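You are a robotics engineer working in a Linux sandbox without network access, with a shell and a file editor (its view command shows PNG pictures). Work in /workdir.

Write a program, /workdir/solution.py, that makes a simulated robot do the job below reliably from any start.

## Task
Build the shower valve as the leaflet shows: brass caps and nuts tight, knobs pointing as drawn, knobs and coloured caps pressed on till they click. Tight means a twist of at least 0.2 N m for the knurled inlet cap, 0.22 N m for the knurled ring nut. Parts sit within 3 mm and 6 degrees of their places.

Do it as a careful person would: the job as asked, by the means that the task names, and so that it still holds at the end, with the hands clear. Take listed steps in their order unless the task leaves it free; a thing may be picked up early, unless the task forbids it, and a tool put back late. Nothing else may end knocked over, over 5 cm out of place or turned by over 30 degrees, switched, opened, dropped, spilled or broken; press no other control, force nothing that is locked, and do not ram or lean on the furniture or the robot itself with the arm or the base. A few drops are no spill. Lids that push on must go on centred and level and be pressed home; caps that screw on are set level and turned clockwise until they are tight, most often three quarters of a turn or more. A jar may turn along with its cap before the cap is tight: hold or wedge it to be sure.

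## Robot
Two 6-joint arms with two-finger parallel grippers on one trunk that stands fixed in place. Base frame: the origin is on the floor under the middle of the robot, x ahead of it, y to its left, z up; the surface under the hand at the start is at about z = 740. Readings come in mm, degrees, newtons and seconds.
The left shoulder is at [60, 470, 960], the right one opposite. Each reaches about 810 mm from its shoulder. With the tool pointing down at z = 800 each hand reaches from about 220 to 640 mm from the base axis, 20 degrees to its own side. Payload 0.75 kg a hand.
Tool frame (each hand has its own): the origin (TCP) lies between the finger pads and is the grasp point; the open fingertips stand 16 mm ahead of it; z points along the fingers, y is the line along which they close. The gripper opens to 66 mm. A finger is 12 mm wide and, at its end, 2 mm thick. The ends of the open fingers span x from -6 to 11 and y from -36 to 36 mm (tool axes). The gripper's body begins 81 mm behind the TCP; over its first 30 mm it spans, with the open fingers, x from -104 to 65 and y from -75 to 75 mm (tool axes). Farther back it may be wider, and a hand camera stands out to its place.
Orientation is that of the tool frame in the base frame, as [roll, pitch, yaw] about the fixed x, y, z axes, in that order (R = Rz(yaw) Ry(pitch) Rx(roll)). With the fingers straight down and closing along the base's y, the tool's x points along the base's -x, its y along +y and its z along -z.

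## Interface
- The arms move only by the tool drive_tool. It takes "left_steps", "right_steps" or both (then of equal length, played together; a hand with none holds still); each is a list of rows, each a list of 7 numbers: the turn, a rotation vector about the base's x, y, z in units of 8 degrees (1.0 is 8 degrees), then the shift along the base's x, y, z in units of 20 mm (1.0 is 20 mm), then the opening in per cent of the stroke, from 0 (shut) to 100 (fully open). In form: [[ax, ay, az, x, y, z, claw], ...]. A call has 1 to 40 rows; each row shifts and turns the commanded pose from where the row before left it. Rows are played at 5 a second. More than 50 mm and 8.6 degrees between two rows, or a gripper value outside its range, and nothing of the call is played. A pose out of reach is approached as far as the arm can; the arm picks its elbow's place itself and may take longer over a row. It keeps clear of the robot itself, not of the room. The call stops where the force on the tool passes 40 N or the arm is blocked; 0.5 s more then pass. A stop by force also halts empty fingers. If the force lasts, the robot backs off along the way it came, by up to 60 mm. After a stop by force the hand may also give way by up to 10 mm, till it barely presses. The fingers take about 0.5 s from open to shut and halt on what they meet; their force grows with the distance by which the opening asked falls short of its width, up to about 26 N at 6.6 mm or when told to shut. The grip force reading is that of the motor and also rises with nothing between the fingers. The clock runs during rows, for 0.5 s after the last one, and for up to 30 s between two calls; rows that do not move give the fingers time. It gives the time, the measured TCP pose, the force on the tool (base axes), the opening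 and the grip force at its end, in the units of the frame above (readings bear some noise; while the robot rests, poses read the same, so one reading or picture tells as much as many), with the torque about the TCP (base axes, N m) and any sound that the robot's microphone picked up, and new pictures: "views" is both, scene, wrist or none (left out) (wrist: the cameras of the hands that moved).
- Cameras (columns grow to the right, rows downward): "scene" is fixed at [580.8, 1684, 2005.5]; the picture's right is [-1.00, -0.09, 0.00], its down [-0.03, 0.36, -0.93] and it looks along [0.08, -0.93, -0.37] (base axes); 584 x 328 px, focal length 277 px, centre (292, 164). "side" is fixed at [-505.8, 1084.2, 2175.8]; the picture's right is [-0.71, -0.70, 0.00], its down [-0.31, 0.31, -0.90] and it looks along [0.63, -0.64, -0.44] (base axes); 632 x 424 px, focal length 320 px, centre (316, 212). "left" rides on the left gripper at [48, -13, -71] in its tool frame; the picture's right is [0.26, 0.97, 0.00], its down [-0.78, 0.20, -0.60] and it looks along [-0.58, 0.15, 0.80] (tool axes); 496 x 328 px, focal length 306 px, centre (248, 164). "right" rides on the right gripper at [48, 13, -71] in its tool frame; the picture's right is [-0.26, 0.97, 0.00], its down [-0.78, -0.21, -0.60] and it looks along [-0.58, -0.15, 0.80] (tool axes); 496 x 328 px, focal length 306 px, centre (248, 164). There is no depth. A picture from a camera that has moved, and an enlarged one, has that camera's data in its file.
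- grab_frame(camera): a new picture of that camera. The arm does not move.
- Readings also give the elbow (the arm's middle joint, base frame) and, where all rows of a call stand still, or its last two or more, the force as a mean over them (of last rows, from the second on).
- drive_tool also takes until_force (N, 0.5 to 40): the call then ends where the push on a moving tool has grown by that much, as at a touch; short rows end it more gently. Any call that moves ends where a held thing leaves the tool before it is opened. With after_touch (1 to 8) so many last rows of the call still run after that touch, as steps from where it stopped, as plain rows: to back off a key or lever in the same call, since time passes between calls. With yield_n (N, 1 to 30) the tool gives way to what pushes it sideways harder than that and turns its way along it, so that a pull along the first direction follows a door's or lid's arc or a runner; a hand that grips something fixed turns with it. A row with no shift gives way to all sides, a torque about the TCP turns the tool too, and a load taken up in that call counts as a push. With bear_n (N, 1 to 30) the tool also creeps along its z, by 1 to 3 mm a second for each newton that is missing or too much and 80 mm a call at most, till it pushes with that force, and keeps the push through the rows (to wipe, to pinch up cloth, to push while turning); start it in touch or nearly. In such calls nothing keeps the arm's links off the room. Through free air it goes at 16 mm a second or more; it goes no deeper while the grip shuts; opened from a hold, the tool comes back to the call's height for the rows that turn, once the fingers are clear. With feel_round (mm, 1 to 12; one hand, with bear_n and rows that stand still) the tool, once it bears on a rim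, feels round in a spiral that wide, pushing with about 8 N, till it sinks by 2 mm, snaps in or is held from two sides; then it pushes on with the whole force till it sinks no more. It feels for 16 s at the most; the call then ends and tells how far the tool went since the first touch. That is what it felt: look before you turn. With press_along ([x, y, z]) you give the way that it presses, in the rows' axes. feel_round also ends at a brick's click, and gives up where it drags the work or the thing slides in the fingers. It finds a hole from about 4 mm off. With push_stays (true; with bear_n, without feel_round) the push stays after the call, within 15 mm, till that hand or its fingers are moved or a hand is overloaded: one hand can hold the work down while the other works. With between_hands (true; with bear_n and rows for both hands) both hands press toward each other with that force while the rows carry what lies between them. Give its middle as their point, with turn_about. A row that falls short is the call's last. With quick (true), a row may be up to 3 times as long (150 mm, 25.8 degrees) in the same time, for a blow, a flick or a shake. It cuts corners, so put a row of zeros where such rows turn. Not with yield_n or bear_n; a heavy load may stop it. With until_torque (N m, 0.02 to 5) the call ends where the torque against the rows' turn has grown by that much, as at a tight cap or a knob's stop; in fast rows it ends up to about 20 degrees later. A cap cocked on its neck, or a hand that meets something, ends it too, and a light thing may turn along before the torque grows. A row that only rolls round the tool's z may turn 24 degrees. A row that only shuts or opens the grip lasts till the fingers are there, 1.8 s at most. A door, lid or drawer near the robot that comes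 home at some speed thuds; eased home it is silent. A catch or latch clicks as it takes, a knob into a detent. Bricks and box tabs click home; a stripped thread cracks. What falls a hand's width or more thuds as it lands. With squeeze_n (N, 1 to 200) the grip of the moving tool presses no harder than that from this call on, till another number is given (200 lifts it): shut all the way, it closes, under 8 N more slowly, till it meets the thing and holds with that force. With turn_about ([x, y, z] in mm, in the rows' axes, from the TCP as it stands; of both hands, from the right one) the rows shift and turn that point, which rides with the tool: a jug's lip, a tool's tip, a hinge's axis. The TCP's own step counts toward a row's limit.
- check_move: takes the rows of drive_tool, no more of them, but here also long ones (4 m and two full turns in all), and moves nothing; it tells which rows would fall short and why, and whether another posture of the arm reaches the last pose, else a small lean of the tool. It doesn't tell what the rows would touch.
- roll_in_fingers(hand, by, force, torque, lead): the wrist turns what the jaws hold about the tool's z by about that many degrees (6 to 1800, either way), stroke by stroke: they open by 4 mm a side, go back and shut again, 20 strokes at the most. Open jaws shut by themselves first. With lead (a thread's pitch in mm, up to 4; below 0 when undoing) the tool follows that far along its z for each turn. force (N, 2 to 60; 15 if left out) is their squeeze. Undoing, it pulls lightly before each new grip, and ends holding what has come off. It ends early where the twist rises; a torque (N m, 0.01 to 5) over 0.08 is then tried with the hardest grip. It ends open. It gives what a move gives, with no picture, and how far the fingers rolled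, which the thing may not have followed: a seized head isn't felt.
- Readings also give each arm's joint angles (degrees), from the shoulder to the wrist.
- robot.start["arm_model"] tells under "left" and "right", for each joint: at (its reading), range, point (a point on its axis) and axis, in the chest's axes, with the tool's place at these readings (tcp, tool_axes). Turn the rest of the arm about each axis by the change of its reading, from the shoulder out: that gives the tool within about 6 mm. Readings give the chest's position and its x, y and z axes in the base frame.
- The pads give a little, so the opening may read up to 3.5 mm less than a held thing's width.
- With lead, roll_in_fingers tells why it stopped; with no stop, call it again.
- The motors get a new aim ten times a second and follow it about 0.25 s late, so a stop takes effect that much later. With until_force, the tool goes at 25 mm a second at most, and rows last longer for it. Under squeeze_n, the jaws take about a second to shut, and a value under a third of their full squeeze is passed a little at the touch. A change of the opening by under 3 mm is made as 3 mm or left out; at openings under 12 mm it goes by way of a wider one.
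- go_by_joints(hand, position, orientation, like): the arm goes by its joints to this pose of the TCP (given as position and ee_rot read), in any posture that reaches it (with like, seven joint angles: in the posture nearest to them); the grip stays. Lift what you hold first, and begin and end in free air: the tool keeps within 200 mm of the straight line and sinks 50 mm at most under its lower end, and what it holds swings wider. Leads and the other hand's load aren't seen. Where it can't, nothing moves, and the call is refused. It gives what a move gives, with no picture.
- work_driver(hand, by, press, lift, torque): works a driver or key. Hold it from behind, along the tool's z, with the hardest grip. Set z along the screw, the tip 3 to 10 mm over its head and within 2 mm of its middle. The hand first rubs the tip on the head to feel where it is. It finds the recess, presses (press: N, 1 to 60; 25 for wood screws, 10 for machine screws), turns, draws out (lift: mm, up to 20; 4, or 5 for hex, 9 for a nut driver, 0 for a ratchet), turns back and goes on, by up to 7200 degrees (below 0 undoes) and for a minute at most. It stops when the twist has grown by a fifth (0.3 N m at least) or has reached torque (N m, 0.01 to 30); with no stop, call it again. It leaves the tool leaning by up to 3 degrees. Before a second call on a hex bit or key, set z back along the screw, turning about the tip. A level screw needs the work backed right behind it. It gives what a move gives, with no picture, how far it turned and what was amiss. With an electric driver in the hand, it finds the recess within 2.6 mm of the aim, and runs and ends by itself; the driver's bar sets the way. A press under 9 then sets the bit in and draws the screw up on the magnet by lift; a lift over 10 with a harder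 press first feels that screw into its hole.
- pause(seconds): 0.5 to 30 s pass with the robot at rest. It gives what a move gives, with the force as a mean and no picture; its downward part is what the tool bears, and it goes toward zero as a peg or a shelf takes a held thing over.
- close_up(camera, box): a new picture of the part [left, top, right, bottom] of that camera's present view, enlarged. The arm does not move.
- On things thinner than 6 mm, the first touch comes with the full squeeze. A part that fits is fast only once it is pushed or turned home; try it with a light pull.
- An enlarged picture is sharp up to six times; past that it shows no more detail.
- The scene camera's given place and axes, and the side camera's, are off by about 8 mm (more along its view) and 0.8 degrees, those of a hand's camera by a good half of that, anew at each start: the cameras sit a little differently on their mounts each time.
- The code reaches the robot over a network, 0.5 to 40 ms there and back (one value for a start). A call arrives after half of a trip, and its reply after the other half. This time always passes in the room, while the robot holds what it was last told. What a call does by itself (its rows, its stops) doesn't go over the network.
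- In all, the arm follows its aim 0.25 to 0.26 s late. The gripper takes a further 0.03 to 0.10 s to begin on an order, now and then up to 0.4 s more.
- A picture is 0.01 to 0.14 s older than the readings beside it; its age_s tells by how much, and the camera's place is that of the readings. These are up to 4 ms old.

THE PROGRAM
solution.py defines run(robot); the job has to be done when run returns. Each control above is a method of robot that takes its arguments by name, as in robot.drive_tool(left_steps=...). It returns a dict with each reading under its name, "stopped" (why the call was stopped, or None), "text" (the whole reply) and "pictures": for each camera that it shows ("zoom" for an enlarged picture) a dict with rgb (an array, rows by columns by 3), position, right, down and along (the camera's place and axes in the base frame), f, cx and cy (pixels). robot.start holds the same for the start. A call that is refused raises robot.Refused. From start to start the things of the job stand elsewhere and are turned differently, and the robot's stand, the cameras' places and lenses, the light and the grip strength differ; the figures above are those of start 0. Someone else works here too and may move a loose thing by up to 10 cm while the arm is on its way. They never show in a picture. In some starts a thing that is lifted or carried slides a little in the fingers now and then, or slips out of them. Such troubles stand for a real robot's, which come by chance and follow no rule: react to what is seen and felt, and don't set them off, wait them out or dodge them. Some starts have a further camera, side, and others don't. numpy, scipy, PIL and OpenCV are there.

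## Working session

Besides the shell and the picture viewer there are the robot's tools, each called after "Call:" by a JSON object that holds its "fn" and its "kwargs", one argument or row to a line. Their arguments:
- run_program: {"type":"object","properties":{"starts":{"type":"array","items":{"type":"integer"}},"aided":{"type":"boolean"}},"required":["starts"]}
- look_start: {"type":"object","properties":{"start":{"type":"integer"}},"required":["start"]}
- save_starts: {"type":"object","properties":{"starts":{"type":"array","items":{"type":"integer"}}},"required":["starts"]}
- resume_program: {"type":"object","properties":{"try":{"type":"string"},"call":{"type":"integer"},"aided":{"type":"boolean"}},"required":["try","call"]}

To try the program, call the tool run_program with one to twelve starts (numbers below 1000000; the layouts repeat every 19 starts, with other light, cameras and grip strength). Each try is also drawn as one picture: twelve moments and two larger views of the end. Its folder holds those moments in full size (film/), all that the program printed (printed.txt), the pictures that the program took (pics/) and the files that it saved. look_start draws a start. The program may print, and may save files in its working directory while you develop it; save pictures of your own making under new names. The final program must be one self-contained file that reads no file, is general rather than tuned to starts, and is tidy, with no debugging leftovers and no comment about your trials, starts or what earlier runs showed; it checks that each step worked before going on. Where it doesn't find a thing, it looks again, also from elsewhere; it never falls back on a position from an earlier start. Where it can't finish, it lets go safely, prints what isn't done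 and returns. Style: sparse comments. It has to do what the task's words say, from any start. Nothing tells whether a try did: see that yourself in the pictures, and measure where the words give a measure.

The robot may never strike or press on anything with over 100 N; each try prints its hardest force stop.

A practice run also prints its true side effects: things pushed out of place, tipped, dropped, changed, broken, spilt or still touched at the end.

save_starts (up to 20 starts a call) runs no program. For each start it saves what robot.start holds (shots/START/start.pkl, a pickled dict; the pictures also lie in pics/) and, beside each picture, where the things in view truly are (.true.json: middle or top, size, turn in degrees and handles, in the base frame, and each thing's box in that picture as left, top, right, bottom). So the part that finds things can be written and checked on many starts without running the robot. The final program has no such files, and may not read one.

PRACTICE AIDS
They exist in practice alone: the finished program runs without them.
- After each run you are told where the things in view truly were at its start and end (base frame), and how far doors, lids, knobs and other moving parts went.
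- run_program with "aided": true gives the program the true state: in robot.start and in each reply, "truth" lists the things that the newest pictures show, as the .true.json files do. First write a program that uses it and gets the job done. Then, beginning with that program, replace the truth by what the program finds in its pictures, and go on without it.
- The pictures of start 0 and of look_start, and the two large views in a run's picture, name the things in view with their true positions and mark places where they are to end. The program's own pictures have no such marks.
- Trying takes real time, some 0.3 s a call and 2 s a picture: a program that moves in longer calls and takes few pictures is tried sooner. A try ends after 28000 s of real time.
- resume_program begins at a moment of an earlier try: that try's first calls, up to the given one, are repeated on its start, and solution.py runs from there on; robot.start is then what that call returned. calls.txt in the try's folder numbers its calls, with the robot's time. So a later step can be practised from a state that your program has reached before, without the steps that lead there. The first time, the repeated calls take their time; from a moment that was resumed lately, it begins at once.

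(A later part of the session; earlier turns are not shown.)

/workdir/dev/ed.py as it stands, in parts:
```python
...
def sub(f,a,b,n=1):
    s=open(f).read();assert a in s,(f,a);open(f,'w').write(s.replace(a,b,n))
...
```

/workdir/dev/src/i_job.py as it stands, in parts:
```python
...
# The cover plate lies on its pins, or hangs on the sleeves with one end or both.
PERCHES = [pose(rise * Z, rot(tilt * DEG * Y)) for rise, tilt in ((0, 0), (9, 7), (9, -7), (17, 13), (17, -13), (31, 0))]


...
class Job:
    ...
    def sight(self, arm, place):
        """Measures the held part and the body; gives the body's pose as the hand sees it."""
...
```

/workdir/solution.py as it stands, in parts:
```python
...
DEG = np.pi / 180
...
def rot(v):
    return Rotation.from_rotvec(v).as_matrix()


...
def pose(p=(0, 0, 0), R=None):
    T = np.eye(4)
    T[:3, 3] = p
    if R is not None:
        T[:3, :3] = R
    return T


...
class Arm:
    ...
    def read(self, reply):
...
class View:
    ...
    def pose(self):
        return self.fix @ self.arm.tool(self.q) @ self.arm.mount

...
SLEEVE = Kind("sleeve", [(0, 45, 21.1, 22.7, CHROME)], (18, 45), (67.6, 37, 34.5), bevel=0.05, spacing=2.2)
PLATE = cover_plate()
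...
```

```bash
cd /workdir/dev; sed -n 985,1551p ../solution.py
```

```text
# --------------------------------------------------------------- searching

RESTING = (0, 22, 50, 90, 180)
ANYHOW = (0, 20, 42, 65, 90, 115, 150, 180)
SLOPES = ((0, X), (11, X), (-11, X), (22, X), (-22, X), (8, Y), (-8, Y))


def best_views(views, point, radius, n):
    """The views that show a place best."""
    rim = ring(*point, radius, 8)[:, :3]
    worth = [view.shows(view.project(rim)).mean() ** 4 * view.f / norm(view.pose()[:3, 3] - point) ** 2
             * (apply(inv(view.pose()), point)[2] > 50) for view in views]
    return [views[i] for i in np.argsort(worth)[::-1][:n] if worth[i] > 0.04 * max(worth)]


def material_maps(views, box, body):
    """For some heights and each material, a map from above of how far all views agree that it is there."""
    places, layers = grid(box, 3), []
    for z in (TABLE + 1, BOARD + 4, BOARD + 14, BOARD + 24, BOARD + 33):
        P = np.c_[places, np.full(len(places), z)]
        total, count = 0, 0
        for view in views:
            local = apply(inv(view.pose()), P)
            u = np.clip(view.pixels(local), 0, SIZE - 1).astype(int)
            shown = (view.clear()[u[:, 1], u[:, 0]] > 0) & (local[:, 2] > 50)
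            shown[shown] = ~body.shape.hidden(apply(inv(body.T), P[shown]), apply(inv(body.T), view.pose()[:3, 3]), -2)
            weight = shown * (300 / norm(local, axis=1)) ** 2
            total, count = total + weight * (view.colours()[:, u[:, 1], u[:, 0]] + 100.0) / 200, count + weight
        layers.append((total / np.maximum(count, 1)) ** 2)
    return places, np.float32(layers).reshape(len(layers), CHROME + 1, -1, len(np.unique(places[:, 0])))


def morph(image, *operations):
    """Opens and closes a map with discs of these sizes in mm."""
    image = np.pad(image, 30, "edge")
    for operation, size in operations:
        disc = cv2.getStructuringElement(cv2.MORPH_ELLIPSE, (size // 6 * 2 + 1,) * 2)
        image = cv2.morphologyEx(image, operation, disc)
    return image[30:-30, 30:-30]


def open_table(places, maps, boards, body):
    """Where on the map there is bare table or a board, or only a small thing on them."""
    wood, P = maps[0, WOOD], np.c_[places, np.full(len(places), TABLE + 4)]
    ground = (wood > 0.3).ravel()
    for board in boards:
        ground |= board.shape.distance(apply(inv(board.T), P)) < 0
    ground = morph(np.uint8(ground.reshape(wood.shape)), (cv2.MORPH_OPEN, 12), (cv2.MORPH_CLOSE, 80))
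    return ground * (body.shape.distance(apply(inv(body.T), P)) > 2).reshape(wood.shape)


def peaks(places, scores, least, apart, n):
    found = []
    for i in np.argsort(-scores):
        if scores[i] < least or len(found) == n:
            break
        if all(norm(places[i] - places[j]) > apart for j in found):
            found.append(i)
    return found


def blobs(material, reach, places, maps, table):
    """Where a small patch of some material shows."""
    layers = maps[:, material] + maps[:, GREEN] * (material == WHITE)
    layers = [m - morph(m, (cv2.MORPH_CLOSE, 20), (cv2.MORPH_OPEN, 54 if material == WHITE else 66)) for m in layers]
    spots = np.max([cv2.GaussianBlur(m, (0, 0), 0.2 * reach) for m in layers], axis=0)
    spots = spots * table * cv2.GaussianBlur(np.float32(table), (0, 0), 5) ** 2
    tops = spots >= cv2.dilate(spots, np.ones((5, 5), np.uint8))
    return places[peaks(places, (spots * tops).ravel(), 0.1, max(reach, 14), 12)]


def outlines(kind, views, box, places, table):
    """Where the outline of a shiny part shows: poses, best first."""
    found = []
    for x, y in grid((box[0] + 45, box[1] + 30, box[2] + 45, box[3] + 30), 90):
        seen = best_views(views, np.array([x, y, BOARD + 20]), 50, 4)
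        yaws, z = (np.arange(0, 180, 6) * DEG, BOARD + 7) if kind is PLATE else ([0], BOARD - 1)
        if seen:
            found.append(sweep(kind.shape, seen, (x - 45, x + 44, y - 45, y + 44),
                               7 if kind is PLATE else 3, yaws, z, 5 if kind is PLATE else 3))
    poses, scores = (np.concatenate(column) for column in zip(*found))
    i, j = np.clip((poses[:, :2, 3] - places[0]) / 3, 0, np.array(table.shape[::-1]) - 1).astype(int).T
    return poses[peaks(poses[:, :2, 3], scores * table[j, i], 1, 25, 3 if kind is PLATE else 8)]


def dot_pairs(places, maps, table):
    """Poses of the cover plate between a red and a blue spot that lie as far apart as its dots."""
    reds, blues = (blobs(colour, 5, places, maps, table) for colour in (RED, BLUE))
    return [pose((*(red + blue) / 2, BOARD + 4), rot(heading(blue - red) * Z))
            for red in reds for blue in blues if abs(norm(blue - red) - 140) < 9][:4]


def likelihood(kind, T):
    """Parts mostly stand upright, and seldom on their heads."""
    return 0.85 if T[2, 2] < -0.3 and kind is not SLEEVE else 0.9 + 0.1 * abs(T[2, 2])


def recognise(kind, views, near, floor, tilts, others=(), guesses=3):
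    """The best pose of a part that rests about where a pose has its origin."""
    if kind is PLATE:
        starts = [near @ pose(R=rot(tilt * DEG * axis)) for tilt, axis in SLOPES]
        fits = [hunt(kind.shape, views, T, variances(5, 3), np.geomspace(4, 0.6, 12))[0] for T in starts]
        return max((T @ spun(a) for T in fits for a in (0, np.pi)), key=lambda U: evidence(kind, views, U)[0])
    shape, place, rough = kind.plain, near[:3, 3], []
    shifts = np.c_[np.random.default_rng(0).normal(size=(90, 3)) * (5, 5, 2.5), np.zeros((90, 3))]
    for R in attitudes([tilt for tilt in tilts if tilt <= 90 or kind is not SLEEVE]):
        T = pose(np.r_[place[:2], 0] - R @ kind.heart, R)
        wide = 2 if kind is SLEEVE and R[2, 2] < 0.99 else 1
        poses = nudged(raised(T, floor - lowest(shape, T)), wide * shifts, np.zeros(3))
        scores = merit([Sight(shape, view, poses[0], 70, others) for view in views], poses, 2.5)
        rough.append((scores.max() * likelihood(kind, T), poses[scores.argmax()]))
    rough.sort(key=lambda r: -r[0])
    if rough[0][0] < 0:
        return rough[0][1]
    picks = []
    for _, T in rough:
        if len(picks) < guesses and all(angle(T[:3, 2], U[:3, 2]) > 28 * DEG for U in picks):
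            picks.append(T)
    picks = [hunt(shape, views, T, variances(2.5, 10), np.geomspace(2.5, 0.6, 9), others, 110)[0] for T in picks]
    T = max(picks, key=lambda T: evidence(kind, views, T, others, shape)[0])
    return best_spin(kind.shape, views, T) if kind.keyed else T


def evidence(kind, views, T, others=(), shape=None):
    """The merit of a loose part's pose, and its share of the most that it could be."""
    sights = [Sight(shape or kind.loose, view, T, 400, others) for view in views]
    score = merit(sights, T[None], 0.6)[0] * likelihood(kind, T)
    return score, score / np.mean([sight.area * (kind not in (SLEEVE, PLATE)) + 5 * sight.length + 1 for sight in sights])


def find_key(kind, views, T, others, known=0):
    """Turns a cartridge about its axis till its key covers the red in the views; also gives the red area.

    known: the weight of the present turn, as such an area."""
    key = Shape(boxes=kind.shape.boxes, lines=kind.shape.lines, spacing=0.4)

    def red_area(U):
        total = 0
        for view in views:
            eye = view.pose()[:3, 3]
            P, _, areas = key.skin(apply(inv(U), eye))
            P = apply(U, P)
            for shape, V in [(kind.plain, U), *others]:
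                areas = areas * ~shape.hidden(apply(inv(V), P), apply(inv(V), eye), 0.02)
            total += areas @ sample(view.redness(), view.project(P)[None])[0]
        return total

    if not known:
        T = max((T @ spun(a * DEG) for a in range(0, 360, 6)), key=red_area)
    spins = np.arange(-12, 12.1, 0.5) * DEG
    areas = np.array([red_area(T @ spun(a)) for a in spins])
    area = areas.max()
    if area < 3:
        return T, 0
    return T @ spun(np.average(spins, weights=np.maximum(areas - 0.75 * area, 0)) * area / (area + known)), area


def face_up(views, T):
    """Whether the cover plate shows one of its coloured dots."""
    return any(sample(np.float32(view.colours()[colour]), view.project(apply(T, [[(x, y, z)]]))) > 0
               for x, y, z, *_, colour in PLATE.shape.tubes for view in views)


def examine(kind, views, near, floor, others):
    """A loose part's exact pose from close views, and the share of the evidence that it has."""
    T = recognise(kind, views, near if kind is PLATE else near @ pose(kind.heart), floor, ANYHOW, others, 4)
    T = align(kind.shape, views, T, (1, 0.7, 0.5), T, variances(2, 3), others)[0]
    if kind is SLEEVE and T[2, 2] < 0:
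        T = T @ pose(2 * kind.shape.middle, DOWN)
    share = evidence(kind, views, T, others)[1]
    if T[2, 2] > 0.85:
        U = flat(T @ pose(kind.height * Z)) @ pose(-kind.height * Z)
        U = locate(kind.shape, views, U, variances(1.5, (0.05, 0.05, 2)), others, 1.5)[0]
        level = evidence(kind, views, U, others)[1]
        if level > share - 0.035:
            return U, level
    return T, share


def overlap(a, b):
    """How deep two parts reach into each other."""
    return -min(p.shape.distance(apply(inv(p.T) @ q.T, np.vstack([q.shape.points[::5], q.shape.middle]))).min()
                for p, q in ((a, b), (b, a)))


def choose(guesses, kinds):
    """Shares the places out among the wanted kinds so that the sum of the merits is greatest."""
    groups = []
    for score, part in sorted(guesses, key=lambda g: -g[0]):
        group = next((g for g in groups if overlap(part, g[0][1]) > 5), None)
        if group is None:
            groups.append(group := [])
        group.append((score, part))
    if not groups:
        return []
    best = [[next((g for g in group if g[1].kind is kind), (0, None)) for group in groups] for kind in kinds]
    pairs = zip(*linear_sum_assignment([[-score for score, _ in row] for row in best]))
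    chosen = sorted((best[i][j] for i, j in pairs if best[i][j][1]), key=lambda g: -g[0])
    for i, (_, part) in enumerate(chosen):
        if any(overlap(part, other) > 5 for _, other in chosen[:i]):
            return choose([g for g in guesses if g[1] is not part], kinds)
    return [part for _, part in chosen]


# ------------------------------------------------------------- calibration


class Mark:
    """A flat-standing thing of known shape (the body or a board) that the arms are calibrated on."""

    def __init__(self, shape, T, doubt=(40, 40, 8 * DEG)):
        self.shape, self.doubt = shape, np.array(doubt)
        self.first = np.array([T[0, 3], T[1, 3], heading(T[:, 0])])
        self.T = T


class Calibration:
    """Finds joint offsets, camera mounts, shoulder places and the marks' places together."""

    DOUBT = np.r_[[2.5 * DEG] * 6, [0.3 * DEG] * 3, [5.0] * 3, [0.5 * DEG] * 3, [3.0] * 3, [0.25 * DEG] * 3]

    def __init__(self, arms):
        self.arms, self.marks, self.sightings = arms, [], []
        self.doubt = np.tile(self.DOUBT, 2)
        self.x = np.zeros(len(self.doubt))
        self.cover = np.eye(len(self.x))

    def add(self, mark):
        self.marks.append(mark)
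        self.doubt, self.x = np.r_[self.doubt, mark.doubt], np.r_[self.x, 0, 0, 0]
        self.cover = np.pad(self.cover, (0, 3)) + np.diag(np.r_[np.zeros(len(self.cover)), 1, 1, 1])
        self.use(self.x)
        return mark

    def use(self, x):
        x = x * self.doubt
        for arm, v in zip(self.arms, x[:42].reshape(2, 21)):
            arm.offset, arm.droop = v[:6], np.array([0, v[6], v[7], 0, v[8], 0])
            arm.mount = nudge(arm.given_mount, v[9:15])
            arm.shoulder = nudge(arm.given_shoulder, v[15:])
        for mark, v in zip(self.marks, x[42:].reshape(-1, 3)):
            v = mark.first + v
            mark.T = pose((v[0], v[1], TABLE), axis_turn(2, v[2]))

    @staticmethod
    def seen(arm, q, mark):
        """Where a mark should be in the camera's frame; without a mark, the fingers."""
        return inv(arm.mount) if mark is None else inv(arm.tool(q) @ arm.mount) @ mark.T

    def slopes(self, arm, q, mark, camera):
        """The mark's pose as a camera would have it, and how that varies with the unknowns."""
        T = camera @ self.seen(arm, q, mark)
        first = 21 * self.arms.index(arm)
        which = list(range(first, first + 21))
        if mark is not None:
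            which += [42 + 3 * self.marks.index(mark) + k for k in range(3)]
        J = np.zeros((6, len(self.x)))
        for k in which:
            self.use(self.x + 1e-3 * (np.arange(len(self.x)) == k))
            J[:, k] = 1e3 * gap(camera @ self.seen(arm, q, mark), T)
        self.use(self.x)
        return T, J

    def solve(self):
        for _ in range(5):
            H, g = np.eye(len(self.x)), -self.x
            for arm, q, mark, camera, T, info, J in self.sightings:
                r = gap(T, camera @ self.seen(arm, q, mark))
                J = np.pad(J, ((0, 0), (0, len(g) - J.shape[1])))
                weighed = J.T @ info / (1 + r @ info @ r / 16)
                H, g = H + weighed @ J, g + weighed @ r
            self.cover = np.linalg.inv(H)
            self.x = self.x + self.cover @ g
            self.use(self.x)

    def measure(self, view, mark, shape, slack=0.4, others=()):
        """Fits a mark in a view and learns from it; tells whether it was there."""
        camera = view.pose()
        guess, J = self.slopes(view.arm, view.q, mark, camera)
        cover = J @ self.cover @ J.T + variances(slack, slack / 3)
        T, doubt = guess, np.sqrt(np.trace(cover[:3, :3]))
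        if doubt > 3:
            blurs = np.geomspace(min(doubt, 10), 1.0, 15)
            T, _ = max((hunt(shape, [view], guess, k * cover, blurs, others, 240) for k in (0.6, 1.5)),
                       key=lambda found: found[1])
        T, info, met = align(shape, [view], T, (2.5, 2, 1.5, 1, 1, 0.7), T, 6 * cover, others)
        r = gap(T, guess)
        if met < 0.25 or r @ np.linalg.solve(cover, r) > 45:
            return False
        info = np.linalg.solve(np.eye(6) + info @ variances(0.25, 0.09), info)
        self.sightings.append((view.arm, view.q, mark, camera, T, (info + info.T) / 2, J))
        self.solve()
        return True

    def measure_fingers(self, views):
        """The fingers stay dark while all else changes; their outline places the camera."""
        last = views[-1]
        rgb = np.uint8(np.percentile([view.rgb for view in views], 70, axis=0))
        view = View({"rgb": rgb, "f": last.f, "cx": last.centre[0], "cy": last.centre[1]}, last.arm)
        view.cache["lab"] = np.dstack([np.clip(view.lab()[..., 0], 20, 45)] * 3)
        view.cache["clear"] = np.pad(np.ones(SIZE[::-1] - 4, np.uint8), 2)
        parts = ((0.08, 1), (0.15, 0.75), (0.08, 1)) * 2
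        lines = [(a + s * (b - a), a + t * (b - a))
                 for (a, b), (s, t) in zip(finger_edges(last.width).reshape(6, 2, 3), parts)]
        shape = Shape([(0, 0, 0, 0.5, 0, 1, CHROME)], lines=lines, spacing=0.8)
        return self.measure(view, None, shape)

    def learn(self, views, mark, slacks):
        """Fits views to a mark in ever finer rounds; tells how many of them showed it."""
        for slack in slacks:
            for view in views:
                self.sightings = [s for s in self.sightings if s[1] is not view.q or s[2] is not mark]
                self.measure(view, mark, mark.shape, slack)
        return sum(s[1] is view.q and s[2] is mark for s in self.sightings for view in views)


# --------------------------------------------------------------- the bench

MIDDLE = (260, 640, -240, 240)


class Bench:
    """What is known of the bench: the body, the boards and the loose parts."""

    def __init__(self, robot):
        self.robot = robot
        self.arms = [Arm(robot, "left"), Arm(robot, "right")]
        self.calibration = Calibration(self.arms)
        self.body, self.boards, self.parts = None, [], []
        self.busy, self.fitted = None, []

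    def other(self, arm):
        return self.arms[arm is self.arms[0]]

    def reaching(self, arm, place):
        """This arm, unless a place is far from it and nearer to the other."""
        return self.other(arm) if arm.distance(place) > max(640, self.other(arm).distance(place)) else arm

    def use(self, arm):
        """Clears the other arm out of the way."""
        other = self.other(arm)
        if self.busy is not arm and (self.busy is other or abs(other.tool()[1, 3]) < 380):
            other.park()
        self.busy = arm
        return arm

    def watch(self, arm):
        """Has the idle arm's camera look at the body from the side while this arm works on it."""
        other, centre = self.other(arm), apply(self.body.T, 60 * Z)
        for turn in (0, 15, -15, 30, -30, 45, -45):
            a = other.outward(centre) + other.side * turn * DEG
            way = np.array([np.cos(a), np.sin(a), 0])
            R = rot(a * Z) @ rot(-25 * DEG * Y) @ DOWN
            T = pose(centre - (300 + INLET * abs(way @ self.body.T[:3, 0])) * way + 150 * Z - R @ other.mount[:3, 3], R)
            if other.margin(T) > 3 * DEG:
                break
        if norm(gap(T, other.tool())[:3]) > 40:
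            other.claw = 100.0
            other.travel(T, self.overhead() + 15)
        self.busy = arm
        return other

    def things(self, without=None, boards=True):
        """The shapes and poses of all that stands on the table."""
        things = [self.body] + self.boards * boards + self.parts
        return [(thing.shape, thing.T) for thing in things if thing not in (None, without)]

    def front(self):
        """Where the boards begin: the table ends a little before, the leaflet stands behind them."""
        return np.mean([board.T[0, 3] for board in self.boards]) - 135

    def move(self, arm, T, load=None):
        """Travels to a pose, just high enough for the hand and its load to pass over all things."""
        points = np.vstack([finger_points(arm.width), finger_points(arm.claw * STROKE / 100), HOUSING])
        if load is not None:
            points = np.vstack([points, apply(load[1], load[0].points[::5])])
        self.use(arm)
        for floor in np.arange(BOARD + 45, 1000, 12):
            way = arm.route(T, floor)[6:36]
            if clearance(points, way, self.things()).min() > (28 if load else 20) and stand_room(way).min() > 14:
                break
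        arm.travel(T, floor)

    def follow_body(self, arm, doubt):
        """Finds the body again near where it should be."""
        for turn, pitch in ((0, 0), (50, 10), (-50, 10)):
            view = self.look(arm, apply(self.body.T, 40 * Z), 260, turn, pitch)
            cover = variances((doubt, doubt, 1), (0.2, 0.2, doubt / 2))
            T, met = locate(self.body.shape, [view], self.body.T, cover, reach=max(doubt, 2.5))
            T, met = locate(self.body.shape, [view], T, variances((2, 2, 1), (0.2, 0.2, 1)))
            if met > 0.3:
                return self.place_body(T)
            doubt *= 2
        self.place_body(self.find_body(arm, self.body.shape)[0])

    def place_body(self, T):
        self.body.T = raised(flat(T), TABLE - T[2, 3])

    def record(self, steps):
        """Takes these steps as the ones that are done."""
        self.fitted, self.body.shape = steps, body_shape(steps)

    def overhead(self):
        """A height for the TCP that is clear of all things."""
        return max(TABLE + self.body.shape.high[2] + 45, 872) if self.parts else 890

    def look(self, arm, point, distance, turn=0, pitch=0, roll=0, span=None):
        point = np.array(point, float)
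        T = arm.viewpoint(point, distance, arm.side * turn, pitch, roll, self.overhead())
        arm.claw = 100.0
        self.use(arm).travel(T, self.overhead())
        return arm.picture(point if span else None, span)

    def find_body(self, arm, shape):
        """Searches the middle of the bench for the body, then makes sure which end is which."""
        for x, y, pitch in ((430, 40, -10), (400, -120, -10), (450, 190, -10), (330, 0, -25)):
            view = self.look(arm, (x, arm.side * y, TABLE), 400, 0, pitch)
            poses, scores = sweep(shape, [view], MIDDLE, 10, np.arange(0, 360, 8) * DEG, TABLE, 8)
            rough = poses[scores.argmax()]
            view = self.look(arm, apply(rough, 30 * Z), 270, 0, 5)
            cover, blurs = variances((15, 15, 8), (2.5, 2.5, 5)), np.geomspace(10, 1, 15)
            fits = [hunt(shape, [view], rough @ spun(a), cover, blurs, n=300)[0] for a in (0, np.pi)]
            fits += [T @ spun(np.pi) for T in fits]
            fits = [align(shape, [view], T, (2, 1.5, 1), T, cover) for T in fits]
            T, _, met = max(fits, key=lambda f: merit([Sight(shape, view, f[0], 1500)], f[0][None], 1.5)[0])
            if met > 0.3:
                return T, view
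        raise Trouble("the valve body was not found")

    def calibrate(self, arm):
        """Views of the body and of the arm's own board show how the arm really stands; gives the board's views."""
        views, fingers = [], False
        whole = self.look(arm, (420, arm.side * 320, TABLE), 430, 20, -15)
        arm.cast = whole.cast()
        if self.body is None:
            T, view = self.find_body(arm, BODY_SHAPE)
            self.body = self.calibration.add(Mark(BODY_SHAPE, T))
            views.append(view)
        for shift in (0, 15, -15):
            for turn, pitch, roll, distance in ((-40, -15, 10, 230), (-80, 0, 0, 250), (10, -15, -10, 220),
                                                (50, 10, 10, 250), (90, 0, 0, 240)):
                views.append(self.look(arm, apply(self.body.T, 30 * Z), distance - shift, turn + shift, pitch, roll))
            fingers = fingers or self.calibration.measure_fingers([whole] + views)
            good = self.calibration.learn(views, self.body, (5, 2, 0.5))
            if fingers and good > 3:
                break
        if good < 3:
            raise Trouble(f"the {arm.hand} arm could not be calibrated")
        box = (300, 580, *sorted((arm.side * 130, arm.side * 520)))
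        poses, scores = sweep(MAT_SHAPE, [whole], box, 7, np.arange(-12, 13, 2) * DEG, TABLE, 7, 200)
        board = self.calibration.add(Mark(MAT_SHAPE, poses[scores.argmax()], (8, 8, 2 * DEG)))
        self.boards.append(board)
        survey = self.survey(arm)
        self.calibration.learn([whole] + survey, board, (2, 0.7, 0.5))
        self.calibration.learn(views, self.body, (0.5,))
        return survey

    def take_stock(self):
        """Calibrates both arms and then finds the parts in their views."""
        surveys = [self.calibrate(arm) for arm in self.arms]
        for arm in self.arms:
            self.parts += self.detect(surveys.pop(0), self.region(arm), self.missing(arm))

    def survey(self, arm):
        centre = self.boards[self.arms.index(arm)].T[:3, 3]
        return [self.look(arm, centre + (dx, arm.side * dy, 10), 290, turn, pitch) for dx, dy, turn, pitch in (
            (0, 0, 35, -15), (-130, 0, 50, -25), (-130, -140, 30, -10), (0, -150, 0, -20), (130, -140, -25, 0),
            (140, 0, 15, -10), (130, 140, -15, 0), (0, 150, -40, -10), (-130, 140, -30, -20))]

    def floor(self, place):
        """The height of what a part would rest on at a place."""
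        P = np.r_[place[:2], TABLE]
        return BOARD if any((abs(apply(inv(board.T), P)[:2]) < (135, 125)).all() for board in self.boards) else TABLE

    def detect(self, views, box, kinds):
        """Finds parts of these kinds in a box, apart from those that are known."""
        places, maps = material_maps(views, box, self.body)
        table = open_table(places, maps, self.boards, self.body)
        body, guesses = [(self.body.shape, self.body.T)], []
        for kind in dict.fromkeys(kinds):
            starts = list(outlines(kind, views, box, places, table)) if kind in (PLATE, SLEEVE) else []
            if kind is PLATE:
                starts += dot_pairs(places, maps, table)
            else:
                spots = blobs(DARK if kind is SLEEVE else kind.material, kind.width / 2, places, maps, table)
                starts += [pose((*spot, BOARD)) for spot in spots[:4 if kind is SLEEVE else None]]
            for T in starts:
                seen = best_views(views, T[:3, 3] + 15 * Z, min(kind.shape.radius, 70), 4)
                if seen:
                    T = recognise(kind, seen, T, self.floor(T[:3, 3]), RESTING, body, 2)
                    score, share = evidence(kind, seen, T, body)
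                    part = Part(kind, T)
                    if share > 0.15 and all(overlap(part, other) < 5 for other in self.parts + [self.body]):
                        guesses.append((score, part))
        return choose(guesses, kinds)

    def region(self, arm):
        """The box round an arm's board in which its parts may lie."""
        x, y = self.boards[self.arms.index(arm)].T[:2, 3]
        return (x - 190, x + 200, *sorted((y - arm.side * 250, y + arm.side * 220)))

    def share(self, arm):
        return INNER_STEPS if arm is self.arms[0] else TRIM_STEPS

    def missing(self, arm):
        """The kinds of an arm's parts that are neither fitted nor known to lie somewhere."""
        kinds = [step[0] for step in self.share(arm) if step not in self.fitted]
        for part in self.parts:
            if part.kind in kinds:
                kinds.remove(part.kind)
        return kinds

    def search_near(self, arm, place, reach=170):
        x, y = np.clip(place[:2], (self.front() + 20, -580), (self.front() + 260, 580))
        kinds, arm = self.missing(arm), self.reaching(arm, (x, y))
        views = [self.look(arm, (x + dx, y + arm.side * dy, BOARD), 320, turn, pitch) for dx, dy, turn, pitch in (
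            (0, 0, 0, -15), (-70, -70, 45, -15), (70, -70, -30, 0), (70, 70, 30, 0), (-70, 70, -45, -15))]
        self.parts += self.detect(views, (x - reach, x + reach, y - reach, y + reach), kinds)

    def search_board(self, arm):
        x0, x1, y0, y1 = self.region(arm)
        self.parts = [part for part in self.parts if part.kind not in dict(self.share(arm))
                      or not (x0 < part.T[0, 3] < x1 and y0 < part.T[1, 3] < y1)]
        self.parts += self.detect(self.survey(arm), (x0, x1, y0, y1), self.missing(arm))

    def inspect(self, arm, part):
        """Measures a part closely, and puts mixed-up knobs right; tells whether it is there."""
        radius = part.shape.radius
        views = [self.look(arm, part.middle(), max(175, 2.6 * radius), turn, 3, span=2 * radius + 30)
                 for turn in ((-100, 10, 120) if part.kind in CARTRIDGES else (-35, 45))]
        others = self.things(part, False)
        fits = {kind: examine(kind, views, part.T, lowest(part.shape, part.T), others)
                for kind in (KNOBS if part.kind in KNOBS else [part.kind])}
        kind, (T, share) = max(fits.items(), key=lambda fit: fit[1][1])
        if kind is not part.kind and share > 0.45:
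            for knob in self.parts:
                knob.kind = dict(zip(KNOBS, KNOBS[::-1])).get(knob.kind, knob.kind)
        if part.kind in CARTRIDGES:
            T, area = find_key(part.kind, views, T, others)
            part.key_hidden = area < 8
        if share > 0.45:
            part.T = T
            if part.kind is PLATE and not face_up(views, T):
                raise Trouble("the cover plate lies face down")
        return share > 0.45

    def find(self, arm, kind):
        """A loose part of a kind, freshly measured; where it has gone, the search widens."""
        for tries in range(8):
            part = min((p for p in self.parts if p.kind is kind), key=Part.awkwardness, default=None)
            if part is not None:
                if not self.inspect(self.reaching(arm, part.middle()), part):
                    self.parts.remove(part)
                elif part.kind is kind:
                    return part
                else:
                    continue
            if part is not None and tries < 2:
                self.search_near(arm, part.middle())
            elif tries in (0, 1, 2, 6):
                self.search_board(arm)
            elif tries < 6:
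                self.search_near(arm, self.body.T[:3, 3] - (tries - 3) * arm.side * 170 * Y, 210)
        raise Trouble(f"the {kind.name} was not found")


# ---------------------------------------------------------------- planning
```

```bash
cd /workdir/dev; export OPENBLAS_NUM_THREADS=1; python - <<'E'
exec(open('/workdir/dev/ed.py').read())
sub('ee_search.py','''    return score, score / np.mean([sight.area * (kind not in (SLEEVE, PLATE)) + 5 * sight.length + 1 for sight in sights])
''','''    coloured = kind not in (SLEEVE, PLATE)
    return score, score / np.mean([coloured * sight.area + 5 * sight.length + 1 for sight in sights])
''')
sub('i_job.py','''PERCHES = [pose(rise * Z, rot(tilt * DEG * Y)) for rise, tilt in ((0, 0), (9, 7), (9, -7), (17, 13), (17, -13), (31, 0))]''','''PERCHES = [pose(rise * Z, rot(tilt * DEG * Y))
           for rise, tilt in ((0, 0), (9, 7), (9, -7), (17, 13), (17, -13), (31, 0))]''')
E
cd /workdir/dev; python build.py; cp ../solution.py /tmp/tidy_066.py; rm -rf /tmp/src_066; cp -r src /tmp/src_066; python -c "
import importlib.util,sys
s=importlib.util.spec_from_file_location('s','/workdir/solution.py');m=importlib.util.module_from_spec(s);s.loader.exec_module(m);print('ok',len(m.STEPS))"; df -h /workdir | tail -1
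```

```text
2259 lines; unused [] undefined set() long 0
ok 16
/dev/vda        252G  7.8G   74G  10% /
```

Call:
{"fn": "run_program", "kwargs": {
  "starts": [206,207,208,209,210,211,212,213]
}}

```text
start 206: the program ran to its end; ended at 1629 s after 1225 calls; force stops 0; side effects: none; picture: runs/066_start206/film.png
truly, at the start (base frame, mm): shower valve body middle [410.0, -30.0, 770.0], turned -26.0 degrees; check valve insert middle [539.0, 194.0, 747.0], turned -68.0 degrees; chrome sleeve middle [355.0, -262.0, 770.0], turned -86.0 degrees; chrome sleeve middle [360.0, -342.0, 770.0], turned -86.0 degrees; thermostat cartridge middle [315.0, 350.0, 780.0], turned -111.0 degrees; flow cartridge middle [436.0, 355.0, 780.0], turned 115.0 degrees; stop ring middle [523.0, 338.0, 749.0], turned -6.0 degrees; cover plate middle [450.0, -335.0, 760.0], turned -86.0 degrees; knurled inlet cap middle [247.0, 359.0, 760.0], turned 84.0 degrees; knurled inlet cap middle [476.0, 154.0, 760.0], turned 80.0 degrees; knurled ring nut middle [360.0, 169.0, 756.0], turned 94.0 degrees; knurled ring nut middle [279.0, 274.0, 756.0], turned -159.0 degrees; temperature knob middle [371.0, -401.0, 764.0], turned -92.0 degrees; lever knob middle [277.0, -376.0, 764.0], turned 104.0 degrees; index cap middle [291.0, -460.0, 755.0], turned 131.0 degrees; index cap middle [280.0, -250.0, 755.0], turned -31.0 degrees
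truly, at the end (base frame, mm): shower valve body middle [334.0, -65.0, 770.0], turned -15.0 degrees; chrome sleeve middle [369.0, -79.0, 797.0], turned -75.0 degrees; chrome sleeve middle [295.0, -59.0, 797.0], turned -76.0 degrees; thermostat cartridge middle [296.0, -59.0, 807.0], turned -16.0 degrees; flow cartridge middle [369.0, -79.0, 807.0], turned -16.0 degrees; stop ring middle [296.0, -59.0, 823.0], turned -83.0 degrees; cover plate middle [331.0, -71.0, 792.0], turned -15.0 degrees; knurled inlet cap middle [234.0, -43.0, 782.0], turned 43.0 degrees; knurled inlet cap middle [431.0, -95.0, 782.0], turned -4.0 degrees; knurled ring nut middle [296.0, -59.0, 800.0], turned 71.0 degrees; knurled ring nut middle [369.0, -79.0, 800.0], turned 161.0 degrees; temperature knob middle [295.0, -61.0, 837.0], turned -16.0 degrees; lever knob middle [366.0, -89.0, 837.0], turned -16.0 degrees; index cap middle [296.0, -59.0, 853.0], turned -166.0 degrees; index cap middle [369.0, -79.0, 853.0], turned -26.0 degrees; valve trim board middle [360.0, -342.0, 748.0], turned -86.0 degrees
Trying again: a part slipped out of the fingers
The shower valve is built.

start 207: the program ran to its end; ended at 1603 s after 1171 calls; force stops 0; side effects: none; picture: runs/066_start207/film.png
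truly, at the start (base frame, mm): shower valve body middle [412.0, 101.0, 770.0], turned 168.0 degrees; check valve insert middle [508.0, 401.0, 760.0], turned -117.0 degrees; chrome sleeve middle [432.0, -64.0, 770.0], turned 20.0 degrees; chrome sleeve middle [427.0, -147.0, 770.0], turned -145.0 degrees; thermostat cartridge middle [430.0, 409.0, 780.0], turned 73.0 degrees; flow cartridge middle [291.0, 526.0, 780.0], turned -112.0 degrees; cover plate middle [518.0, -181.0, 760.0], turned -92.0 degrees; knurled inlet cap middle [368.0, 315.0, 756.0], turned 22.0 degrees; knurled inlet cap middle [301.0, 474.0, 760.0], turned -138.0 degrees; knurled ring nut middle [454.0, 547.0, 756.0], turned -113.0 degrees; knurled ring nut middle [450.0, 354.0, 756.0], turned -84.0 degrees; temperature knob middle [339.0, -55.0, 764.0], turned -41.0 degrees; lever knob middle [410.0, -229.0, 764.0], turned 36.0 degrees; valve trim board middle [428.0, -179.0, 748.0], turned -92.0 degrees; valve parts board middle [406.0, 451.0, 744.0], turned -90.0 degrees; shower valve leaflet middle [739.0, 135.0, 873.0], turned -88.0 degrees
truly, at the end (base frame, mm): shower valve body middle [377.0, 11.0, 770.0], turned -167.0 degrees; chrome sleeve middle [339.0, 5.0, 797.0], turned 56.0 degrees; chrome sleeve middle [412.0, 25.0, 797.0], turned -104.0 degrees; thermostat cartridge middle [413.0, 24.0, 807.0], turned -166.0 degrees; flow cartridge middle [339.0, 6.0, 807.0], turned -165.0 degrees; cover plate middle [375.0, 15.0, 792.0], turned -164.0 degrees; knurled inlet cap middle [276.0, -9.0, 782.0], turned 34.0 degrees; knurled inlet cap middle [475.0, 39.0, 782.0], turned 180.0 degrees; knurled ring nut middle [339.0, 6.0, 800.0], turned 170.0 degrees; knurled ring nut middle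 [413.0, 24.0, 800.0], turned -148.0 degrees; temperature knob middle [412.0, 26.0, 837.0], turned -166.0 degrees; lever knob middle [336.0, 17.0, 837.0], turned -166.0 degrees; index cap middle [413.0, 24.0, 853.0], turned -63.0 degrees; index cap middle [339.0, 6.0, 853.0], turned 9.0 degrees; valve parts board middle [406.0, 451.0, 744.0], turned -90.0 degrees; valve trim board middle [428.0, -179.0, 748.0], turned -92.0 degrees
Trying again: the inlet cap is no longer where it was
The shower valve is built.

start 208: the program ran to its end; ended at 1482 s after 1125 calls; force stops 0; side effects: none; picture: runs/066_start208/film.png
truly, at the start (base frame, mm): shower valve body middle [526.0, -10.0, 770.0], turned -76.0 degrees; chrome sleeve middle [431.0, -469.0, 768.0], turned -119.0 degrees; check valve insert middle [533.0, 174.0, 760.0], turned -35.0 degrees; chrome sleeve middle [479.0, -198.0, 768.0], turned -123.0 degrees; thermostat cartridge middle [454.0, 339.0, 780.0], turned 17.0 degrees; flow cartridge middle [546.0, 297.0, 780.0], turned -107.0 degrees; stop ring middle [287.0, 231.0, 753.0], turned -171.0 degrees; cover plate middle [516.0, -336.0, 760.0], turned -93.0 degrees; knurled inlet cap middle [316.0, 345.0, 760.0], turned -5.0 degrees; knurled inlet cap middle [451.0, 210.0, 760.0], turned 135.0 degrees; knurled ring nut middle [382.0, 361.0, 756.0], turned 147.0 degrees; knurled ring nut middle [373.0, 293.0, 756.0], turned 122.0 degrees; temperature knob middle [335.0, -220.0, 764.0], turned 42.0 degrees; lever knob middle [337.0, -327.0, 764.0], turned -93.0 degrees; index cap middle [335.0, -438.0, 755.0], turned -159.0 degrees; valve parts board middle [417.0, 298.0, 744.0], turned -90.0 degrees
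truly, at the end (base frame, mm): shower valve body middle [365.0, -117.0, 770.0], turned -169.0 degrees; chrome sleeve middle [401.0, -106.0, 797.0], turned -44.0 degrees; chrome sleeve middle [327.0, -121.0, 797.0], turned -126.0 degrees; thermostat cartridge middle [401.0, -105.0, 807.0], turned -172.0 degrees; flow cartridge middle [327.0, -120.0, 807.0], turned -170.0 degrees; cover plate middle [364.0, -114.0, 792.0], turned -169.0 degrees; knurled inlet cap middle [264.0, -133.0, 782.0], turned -119.0 degrees; knurled inlet cap middle [464.0, -92.0, 782.0], turned 47.0 degrees; temperature knob middle [401.0, -102.0, 837.0], turned -169.0 degrees; lever knob middle [324.0, -110.0, 837.0], turned -168.0 degrees; index cap middle [401.0, -105.0, 853.0], turned -115.0 degrees; index cap middle [327.0, -120.0, 853.0], turned -63.0 degrees; valve trim board middle [426.0, -331.0, 748.0], turned -93.0 degrees; valve parts board middle [417.0, 298.0, 744.0], turned -90.0 degrees; red plug middle [624.0, -493.0, 754.0], turned -90.0 degrees; red plug middle [624.0, -451.0, 754.0], turned -90.0 degrees
The shower valve is built.

start 209: the program ran to its end; ended at 3286 s after 1813 calls; force stops 0; side effects: none; picture: runs/066_start209/film.png
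truly, at the start (base frame, mm): shower valve body middle [539.0, 18.0, 770.0], turned -92.0 degrees; check valve insert middle [612.0, 268.0, 760.0], turned -110.0 degrees; chrome sleeve middle [545.0, -147.0, 768.0], turned -163.0 degrees; check valve insert middle [347.0, 249.0, 760.0], turned 55.0 degrees; chrome sleeve middle [495.0, -403.0, 770.0], turned -62.0 degrees; thermostat cartridge middle [494.0, 434.0, 780.0], turned -14.0 degrees; flow cartridge middle [569.0, 376.0, 780.0], turned -69.0 degrees; stop ring middle [586.0, 438.0, 753.0], turned 95.0 degrees; cover plate middle [573.0, -285.0, 760.0], turned -90.0 degrees; knurled inlet cap middle [627.0, 192.0, 754.0], turned -141.0 degrees; knurled inlet cap middle [551.0, 187.0, 756.0], turned 146.0 degrees; knurled ring nut middle [463.0, 189.0, 753.0], turned -31.0 degrees; knurled ring nut middle [375.0, 443.0, 756.0], turned 85.0 degrees; lever knob middle [386.0, -305.0, 764.0], turned -125.0 degrees; valve trim board middle [483.0, -286.0, 748.0], turned -90.0 degrees; valve parts board middle [480.0, 325.0, 744.0], turned -90.0 degrees
truly, at the end (base frame, mm): shower valve body middle [375.0, -18.0, 770.0], turned -81.0 degrees; chrome sleeve middle [376.0, -57.0, 797.0], turned -156.0 degrees; thermostat cartridge middle [365.0, 18.0, 807.0], turned -83.0 degrees; flow cartridge middle [377.0, -57.0, 807.0], turned -82.0 degrees; cover plate middle [553.0, -285.0, 778.0], turned -90.0 degrees; knurled inlet cap middle [355.0, 82.0, 782.0], turned 145.0 degrees; knurled ring nut middle [376.0, -57.0, 800.0], turned -24.0 degrees; knurled ring nut middle [365.0, 19.0, 800.0], turned 46.0 degrees; lever knob middle [388.0, -304.0, 764.0], turned -125.0 degrees; index cap middle [386.0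, -365.0, 755.0], turned -89.0 degrees; valve parts board middle [480.0, 325.0, 744.0], turned -90.0 degrees; valve trim board middle [489.0, -285.0, 748.0], turned -90.0 degrees; red plug middle [674.0, -443.0, 754.0], turned -90.0 degrees; red plug middle [674.0, -401.0, 754.0], turned -90.0 degrees; yellow plug middle [674.0, -359.0, 754.0], turned -90.0 degrees; green plug middle [674.0, 357.0, 754.0], turned -90.0 degrees
Trying again: the grip on the cover plate failed
Trying again: the cover plate was not found
Trying again: the cover plate was not found
Trying again: the cover plate was not found
Trying again: the cover plate was not found
Trying again: the cover plate was not found
Trying again: the cover plate was not found
Trying again: the cover plate was not found
Stopped: the cover plate was not found
Not done: cover plate, temperature knob, lever knob, red cap, blue cap

start 210: the program ran to its end; ended at 1468 s after 1100 calls; force stops 0; side effects: none; picture: runs/066_start210/film.png
truly, at the start (base frame, mm): shower valve body middle [465.0, -25.0, 770.0], turned 76.0 degrees; check valve insert middle [412.0, 201.0, 760.0], turned -62.0 degrees; chrome sleeve middle [330.0, -223.0, 770.0], turned 28.0 degrees; check valve insert middle [329.0, 164.0, 760.0], turned -58.0 degrees; chrome sleeve middle [364.0, -467.0, 770.0], turned -83.0 degrees; thermostat cartridge middle [449.0, 289.0, 780.0], turned 9.0 degrees; flow cartridge middle [505.0, 272.0, 780.0], turned -90.0 degrees; stop ring middle [416.0, 141.0, 750.0], turned 105.0 degrees; cover plate middle [503.0, -342.0, 760.0], turned -90.0 degrees; knurled inlet cap middle [306.0, 232.0, 760.0], turned -103.0 degrees; knurled inlet cap middle [480.0, 191.0,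 760.0], turned -113.0 degrees; knurled ring nut middle [300.0, 331.0, 756.0], turned 176.0 degrees; knurled ring nut middle [519.0, 332.0, 756.0], turned 122.0 degrees; temperature knob middle [459.0, -463.0, 764.0], turned -168.0 degrees; lever knob middle [400.0, -350.0, 764.0], turned -130.0 degrees; index cap middle [486.0, -219.0, 755.0], turned 93.0 degrees
truly, at the end (base frame, mm): shower valve body middle [358.0, -109.0, 770.0], turned 29.0 degrees; check valve insert middle [449.0, -63.0, 778.0], turned -57.0 degrees; chrome sleeve middle [326.0, -132.0, 797.0], turned 41.0 degrees; chrome sleeve middle [392.0, -95.0, 797.0], turned -44.0 degrees; thermostat cartridge middle [326.0, -132.0, 807.0], turned 30.0 degrees; flow cartridge middle [393.0, -94.0, 807.0], turned 29.0 degrees; stop ring middle [327.0, -131.0, 823.0], turned 150.0 degrees; cover plate middle [360.0, -114.0, 792.0], turned 29.0 degrees; knurled inlet cap middle [449.0, -63.0, 782.0], turned -133.0 degrees; knurled inlet cap middle [271.0, -163.0, 782.0], turned -180.0 degrees; knurled ring nut middle [327.0, -132.0, 800.0], turned 155.0 degrees; knurled ring nut middle [393.0, -95.0, 800.0], turned 54.0 degrees; temperature knob middle [328.0, -134.0, 837.0], turned 33.0 degrees; lever knob middle [398.0, -104.0, 837.0], turned 29.0 degrees; index cap middle [326.0, -132.0, 853.0], turned 123.0 degrees; index cap middle [393.0, -94.0, 853.0], turned 38.0 degrees
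The shower valve is built.

start 211: the program ran to its end; ended at 1503 s after 1085 calls; force stops 1, the hardest at 40 N; side effects: none; picture: runs/066_start211/film.png
truly, at the start (base frame, mm): shower valve body middle [487.0, 45.0, 770.0], turned -58.0 degrees; check valve insert middle [552.0, 452.0, 760.0], turned -146.0 degrees; chrome sleeve middle [433.0, -351.0, 770.0], turned -117.0 degrees; chrome sleeve middle [308.0, -303.0, 770.0], turned -92.0 degrees; thermostat cartridge middle [380.0, 303.0, 780.0], turned 103.0 degrees; flow cartridge middle [492.0, 473.0, 780.0], turned -24.0 degrees; stop ring middle [425.0, 503.0, 753.0], turned 146.0 degrees; cover plate middle [504.0, -234.0, 760.0], turned -87.0 degrees; knurled inlet cap middle [445.0, 334.0, 760.0], turned 80.0 degrees; knurled inlet cap middle [578.0, 358.0, 754.0], turned -98.0 degrees; knurled ring nut middle [311.0, 263.0, 756.0], turned 83.0 degrees; knurled ring nut middle [371.0, 365.0, 756.0], turned -46.0 degrees; temperature knob middle [296.0, -185.0, 764.0], turned -169.0 degrees; lever knob middle [382.0, -233.0, 764.0], turned -74.0 degrees; index cap middle [364.0, -139.0, 755.0], turned -67.0 degrees; valve parts board middle [420.0, 382.0, 744.0], turned -91.0 degrees
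truly, at the end (base frame, mm): shower valve body middle [380.0, -40.0, 770.0], turned -167.0 degrees; check valve insert middle [478.0, -13.0, 778.0], turned 93.0 degrees; chrome sleeve middle [415.0, -28.0, 797.0], turned -77.0 degrees; chrome sleeve middle [341.0, -45.0, 797.0], turned -71.0 degrees; thermostat cartridge middle [415.0, -28.0, 807.0], turned -167.0 degrees; flow cartridge middle [341.0, -45.0, 807.0], turned -168.0 degrees; stop ring middle [415.0, -28.0, 823.0], turned 29.0 degrees; cover plate middle [378.0, -37.0, 792.0], turned -167.0 degrees; knurled inlet cap middle [478.0, -13.0, 782.0], turned -16.0 degrees; knurled inlet cap middle [279.0, -59.0, 782.0], turned -120.0 degrees; knurled ring nut middle [416.0, -28.0, 800.0], turned -17.0 degrees; knurled ring nut middle [342.0, -45.0, 800.0], turned -146.0 degrees; temperature knob middle [415.0, -25.0, 837.0], turned -167.0 degrees; lever knob middle [339.0, -34.0, 837.0], turned -166.0 degrees; index cap middle [415.0, -28.0, 853.0], turned -99.0 degrees; index cap middle [341.0, -45.0, 853.0], turned -132.0 degrees
The shower valve is built.

start 212: the program ran to its end; ended at 1538 s after 1175 calls; force stops 1, the hardest at 40 N; side effects: none; picture: runs/066_start212/film.png
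truly, at the start (base frame, mm): shower valve body middle [480.0, 37.0, 770.0], turned -82.0 degrees; check valve insert middle [593.0, 301.0, 760.0], turned 95.0 degrees; chrome sleeve middle [415.0, -397.0, 770.0], turned -163.0 degrees; check valve insert middle [476.0, 372.0, 760.0], turned 26.0 degrees; chrome sleeve middle [600.0, -171.0, 767.0], turned 7.0 degrees; thermostat cartridge middle [427.0, 355.0, 780.0], turned -95.0 degrees; flow cartridge middle [533.0, 292.0, 780.0], turned -101.0 degrees; stop ring middle [342.0, 371.0, 752.0], turned -164.0 degrees; cover plate middle [558.0, -302.0, 760.0], turned -95.0 degrees; knurled inlet cap middle [577.0, 231.0, 760.0], turned -166.0 degrees; knurled inlet cap middle [422.0, 203.0, 760.0], turned 145.0 degrees; knurled ring nut middle [395.0, 295.0, 756.0], turned 27.0 degrees; knurled ring nut middle [495.0, 453.0, 755.0], turned -101.0 degrees; temperature knob middle [476.0, -229.0, 764.0], turned -124.0 degrees; lever knob middle [362.0, -292.0, 764.0], turned -16.0 degrees; index cap middle [336.0, -174.0, 749.0], turned 107.0 degrees
truly, at the end (base frame, mm): shower valve body middle [422.0, -79.0, 770.0], turned -10.0 degrees; chrome sleeve middle [383.0, -77.0, 797.0], turned -128.0 degrees; chrome sleeve middle [458.0, -90.0, 797.0], turned 20.0 degrees; thermostat cartridge middle [384.0, -77.0, 807.0], turned -13.0 degrees; flow cartridge middle [458.0, -90.0, 807.0], turned -10.0 degrees; cover plate middle [421.0, -84.0, 792.0], turned -10.0 degrees; knurled inlet cap middle [320.0, -65.0, 782.0], turned -110.0 degrees; knurled inlet cap middle [521.0, -102.0, 782.0], turned -135.0 degrees; knurled ring nut middle [383.0, -77.0, 800.0], turned 28.0 degrees; knurled ring nut middle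 [458.0, -90.0, 800.0], turned -131.0 degrees; temperature knob middle [383.0, -79.0, 837.0], turned -13.0 degrees; lever knob middle [456.0, -101.0, 837.0], turned -12.0 degrees; index cap middle [384.0, -77.0, 853.0], turned 16.0 degrees; index cap middle [458.0, -90.0, 853.0], turned 94.0 degrees; valve parts board middle [480.0, 325.0, 744.0], turned -90.0 degrees; valve trim board middle [468.0, -294.0, 748.0], turned -95.0 degrees
The shower valve is built.

start 213: the program ran to its end; ended at 1584 s after 1159 calls; force stops 0; side effects: none; picture: runs/066_start213/film.png
truly, at the start (base frame, mm): shower valve body middle [480.0, -9.0, 770.0], turned 127.0 degrees; chrome sleeve middle [431.0, -214.0, 770.0], turned -73.0 degrees; check valve insert middle [527.0, 381.0, 760.0], turned 164.0 degrees; chrome sleeve middle [551.0, -200.0, 767.0], turned -49.0 degrees; thermostat cartridge middle [515.0, 325.0, 780.0], turned -12.0 degrees; flow cartridge middle [306.0, 169.0, 780.0], turned -5.0 degrees; cover plate middle [520.0, -335.0, 760.0], turned -90.0 degrees; knurled inlet cap middle [313.0, 256.0, 760.0], turned 125.0 degrees; knurled inlet cap middle [558.0, 241.0, 756.0], turned 160.0 degrees; knurled ring nut middle [343.0, 328.0, 756.0], turned -69.0 degrees; knurled ring nut middle [373.0, 399.0, 753.0], turned -79.0 degrees; temperature knob middle [361.0, -274.0, 764.0], turned 83.0 degrees; lever knob middle [310.0, -375.0, 764.0], turned -146.0 degrees; index cap middle [329.0, -454.0, 755.0], turned 40.0 degrees; valve parts board middle [410.0, 263.0, 744.0], turned -89.0 degrees; blue plug middle [622.0, 391.0, 754.0], turned -90.0 degrees
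truly, at the end (base frame, mm): shower valve body middle [369.0, -138.0, 770.0], turned 180.0 degrees; chrome sleeve middle [407.0, -134.0, 797.0], turned -55.0 degrees; chrome sleeve middle [330.0, -133.0, 797.0], turned -50.0 degrees; thermostat cartridge middle [407.0, -134.0, 807.0], turned 179.0 degrees; flow cartridge middle [331.0, -134.0, 807.0], turned 179.0 degrees; cover plate middle [368.0, -134.0, 792.0], turned 179.0 degrees; knurled inlet cap middle [471.0, -134.0, 782.0], turned 77.0 degrees; knurled inlet cap middle [267.0, -133.0, 782.0], turned 80.0 degrees; knurled ring nut middle [407.0, -134.0, 800.0], turned -129.0 degrees; knurled ring nut middle [331.0, -133.0, 800.0], turned 156.0 degrees; temperature knob middle [407.0, -131.0, 837.0], turned 179.0 degrees; lever knob middle [331.0, -123.0, 837.0], turned 179.0 degrees; index cap middle [407.0, -134.0, 853.0], turned 86.0 degrees; index cap middle [331.0, -134.0, 853.0], turned 120.0 degrees; valve trim board middle [430.0, -336.0, 748.0], turned -90.0 degrees; valve parts board middle [410.0, 263.0, 744.0], turned -89.0 degrees
Trying again: the flow cartridge is no longer where it was
The shower valve is built.
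```

```bash
cd /workdir/dev; ls ../runs/066_start209 | head; ls ../runs/066_start209/pics | wc -l; cat pm.py; grep -n "squeeze" ../runs/066_start209/calls.txt | tail -22 | cut -c1-260
```

```text
calls.txt
film
film.png
pics
printed.txt
solution.py
1158
# pm.py RUN a b cols scale : the program's own pictures of calls a..b
import sys,glob,cv2,re,os
sys.path.insert(0,'/workdir/dev')
from mont import montage
run=sorted(glob.glob(f'/workdir/runs/{sys.argv[1]}*'))[0];a,b=int(sys.argv[2]),int(sys.argv[3])
fs=sorted((int(os.path.basename(f).split('_')[0]),f) for f in glob.glob(run+'/pics/*.png'))
fs=[(c,f) for c,f in fs if a<=c<=b]
montage([cv2.imread(f)[...,::-1] for c,f in fs],int(sys.argv[4]),scale=float(sys.argv[5]),labels=[os.path.basename(f)[:-4] for c,f in fs])
print(len(fs))
```

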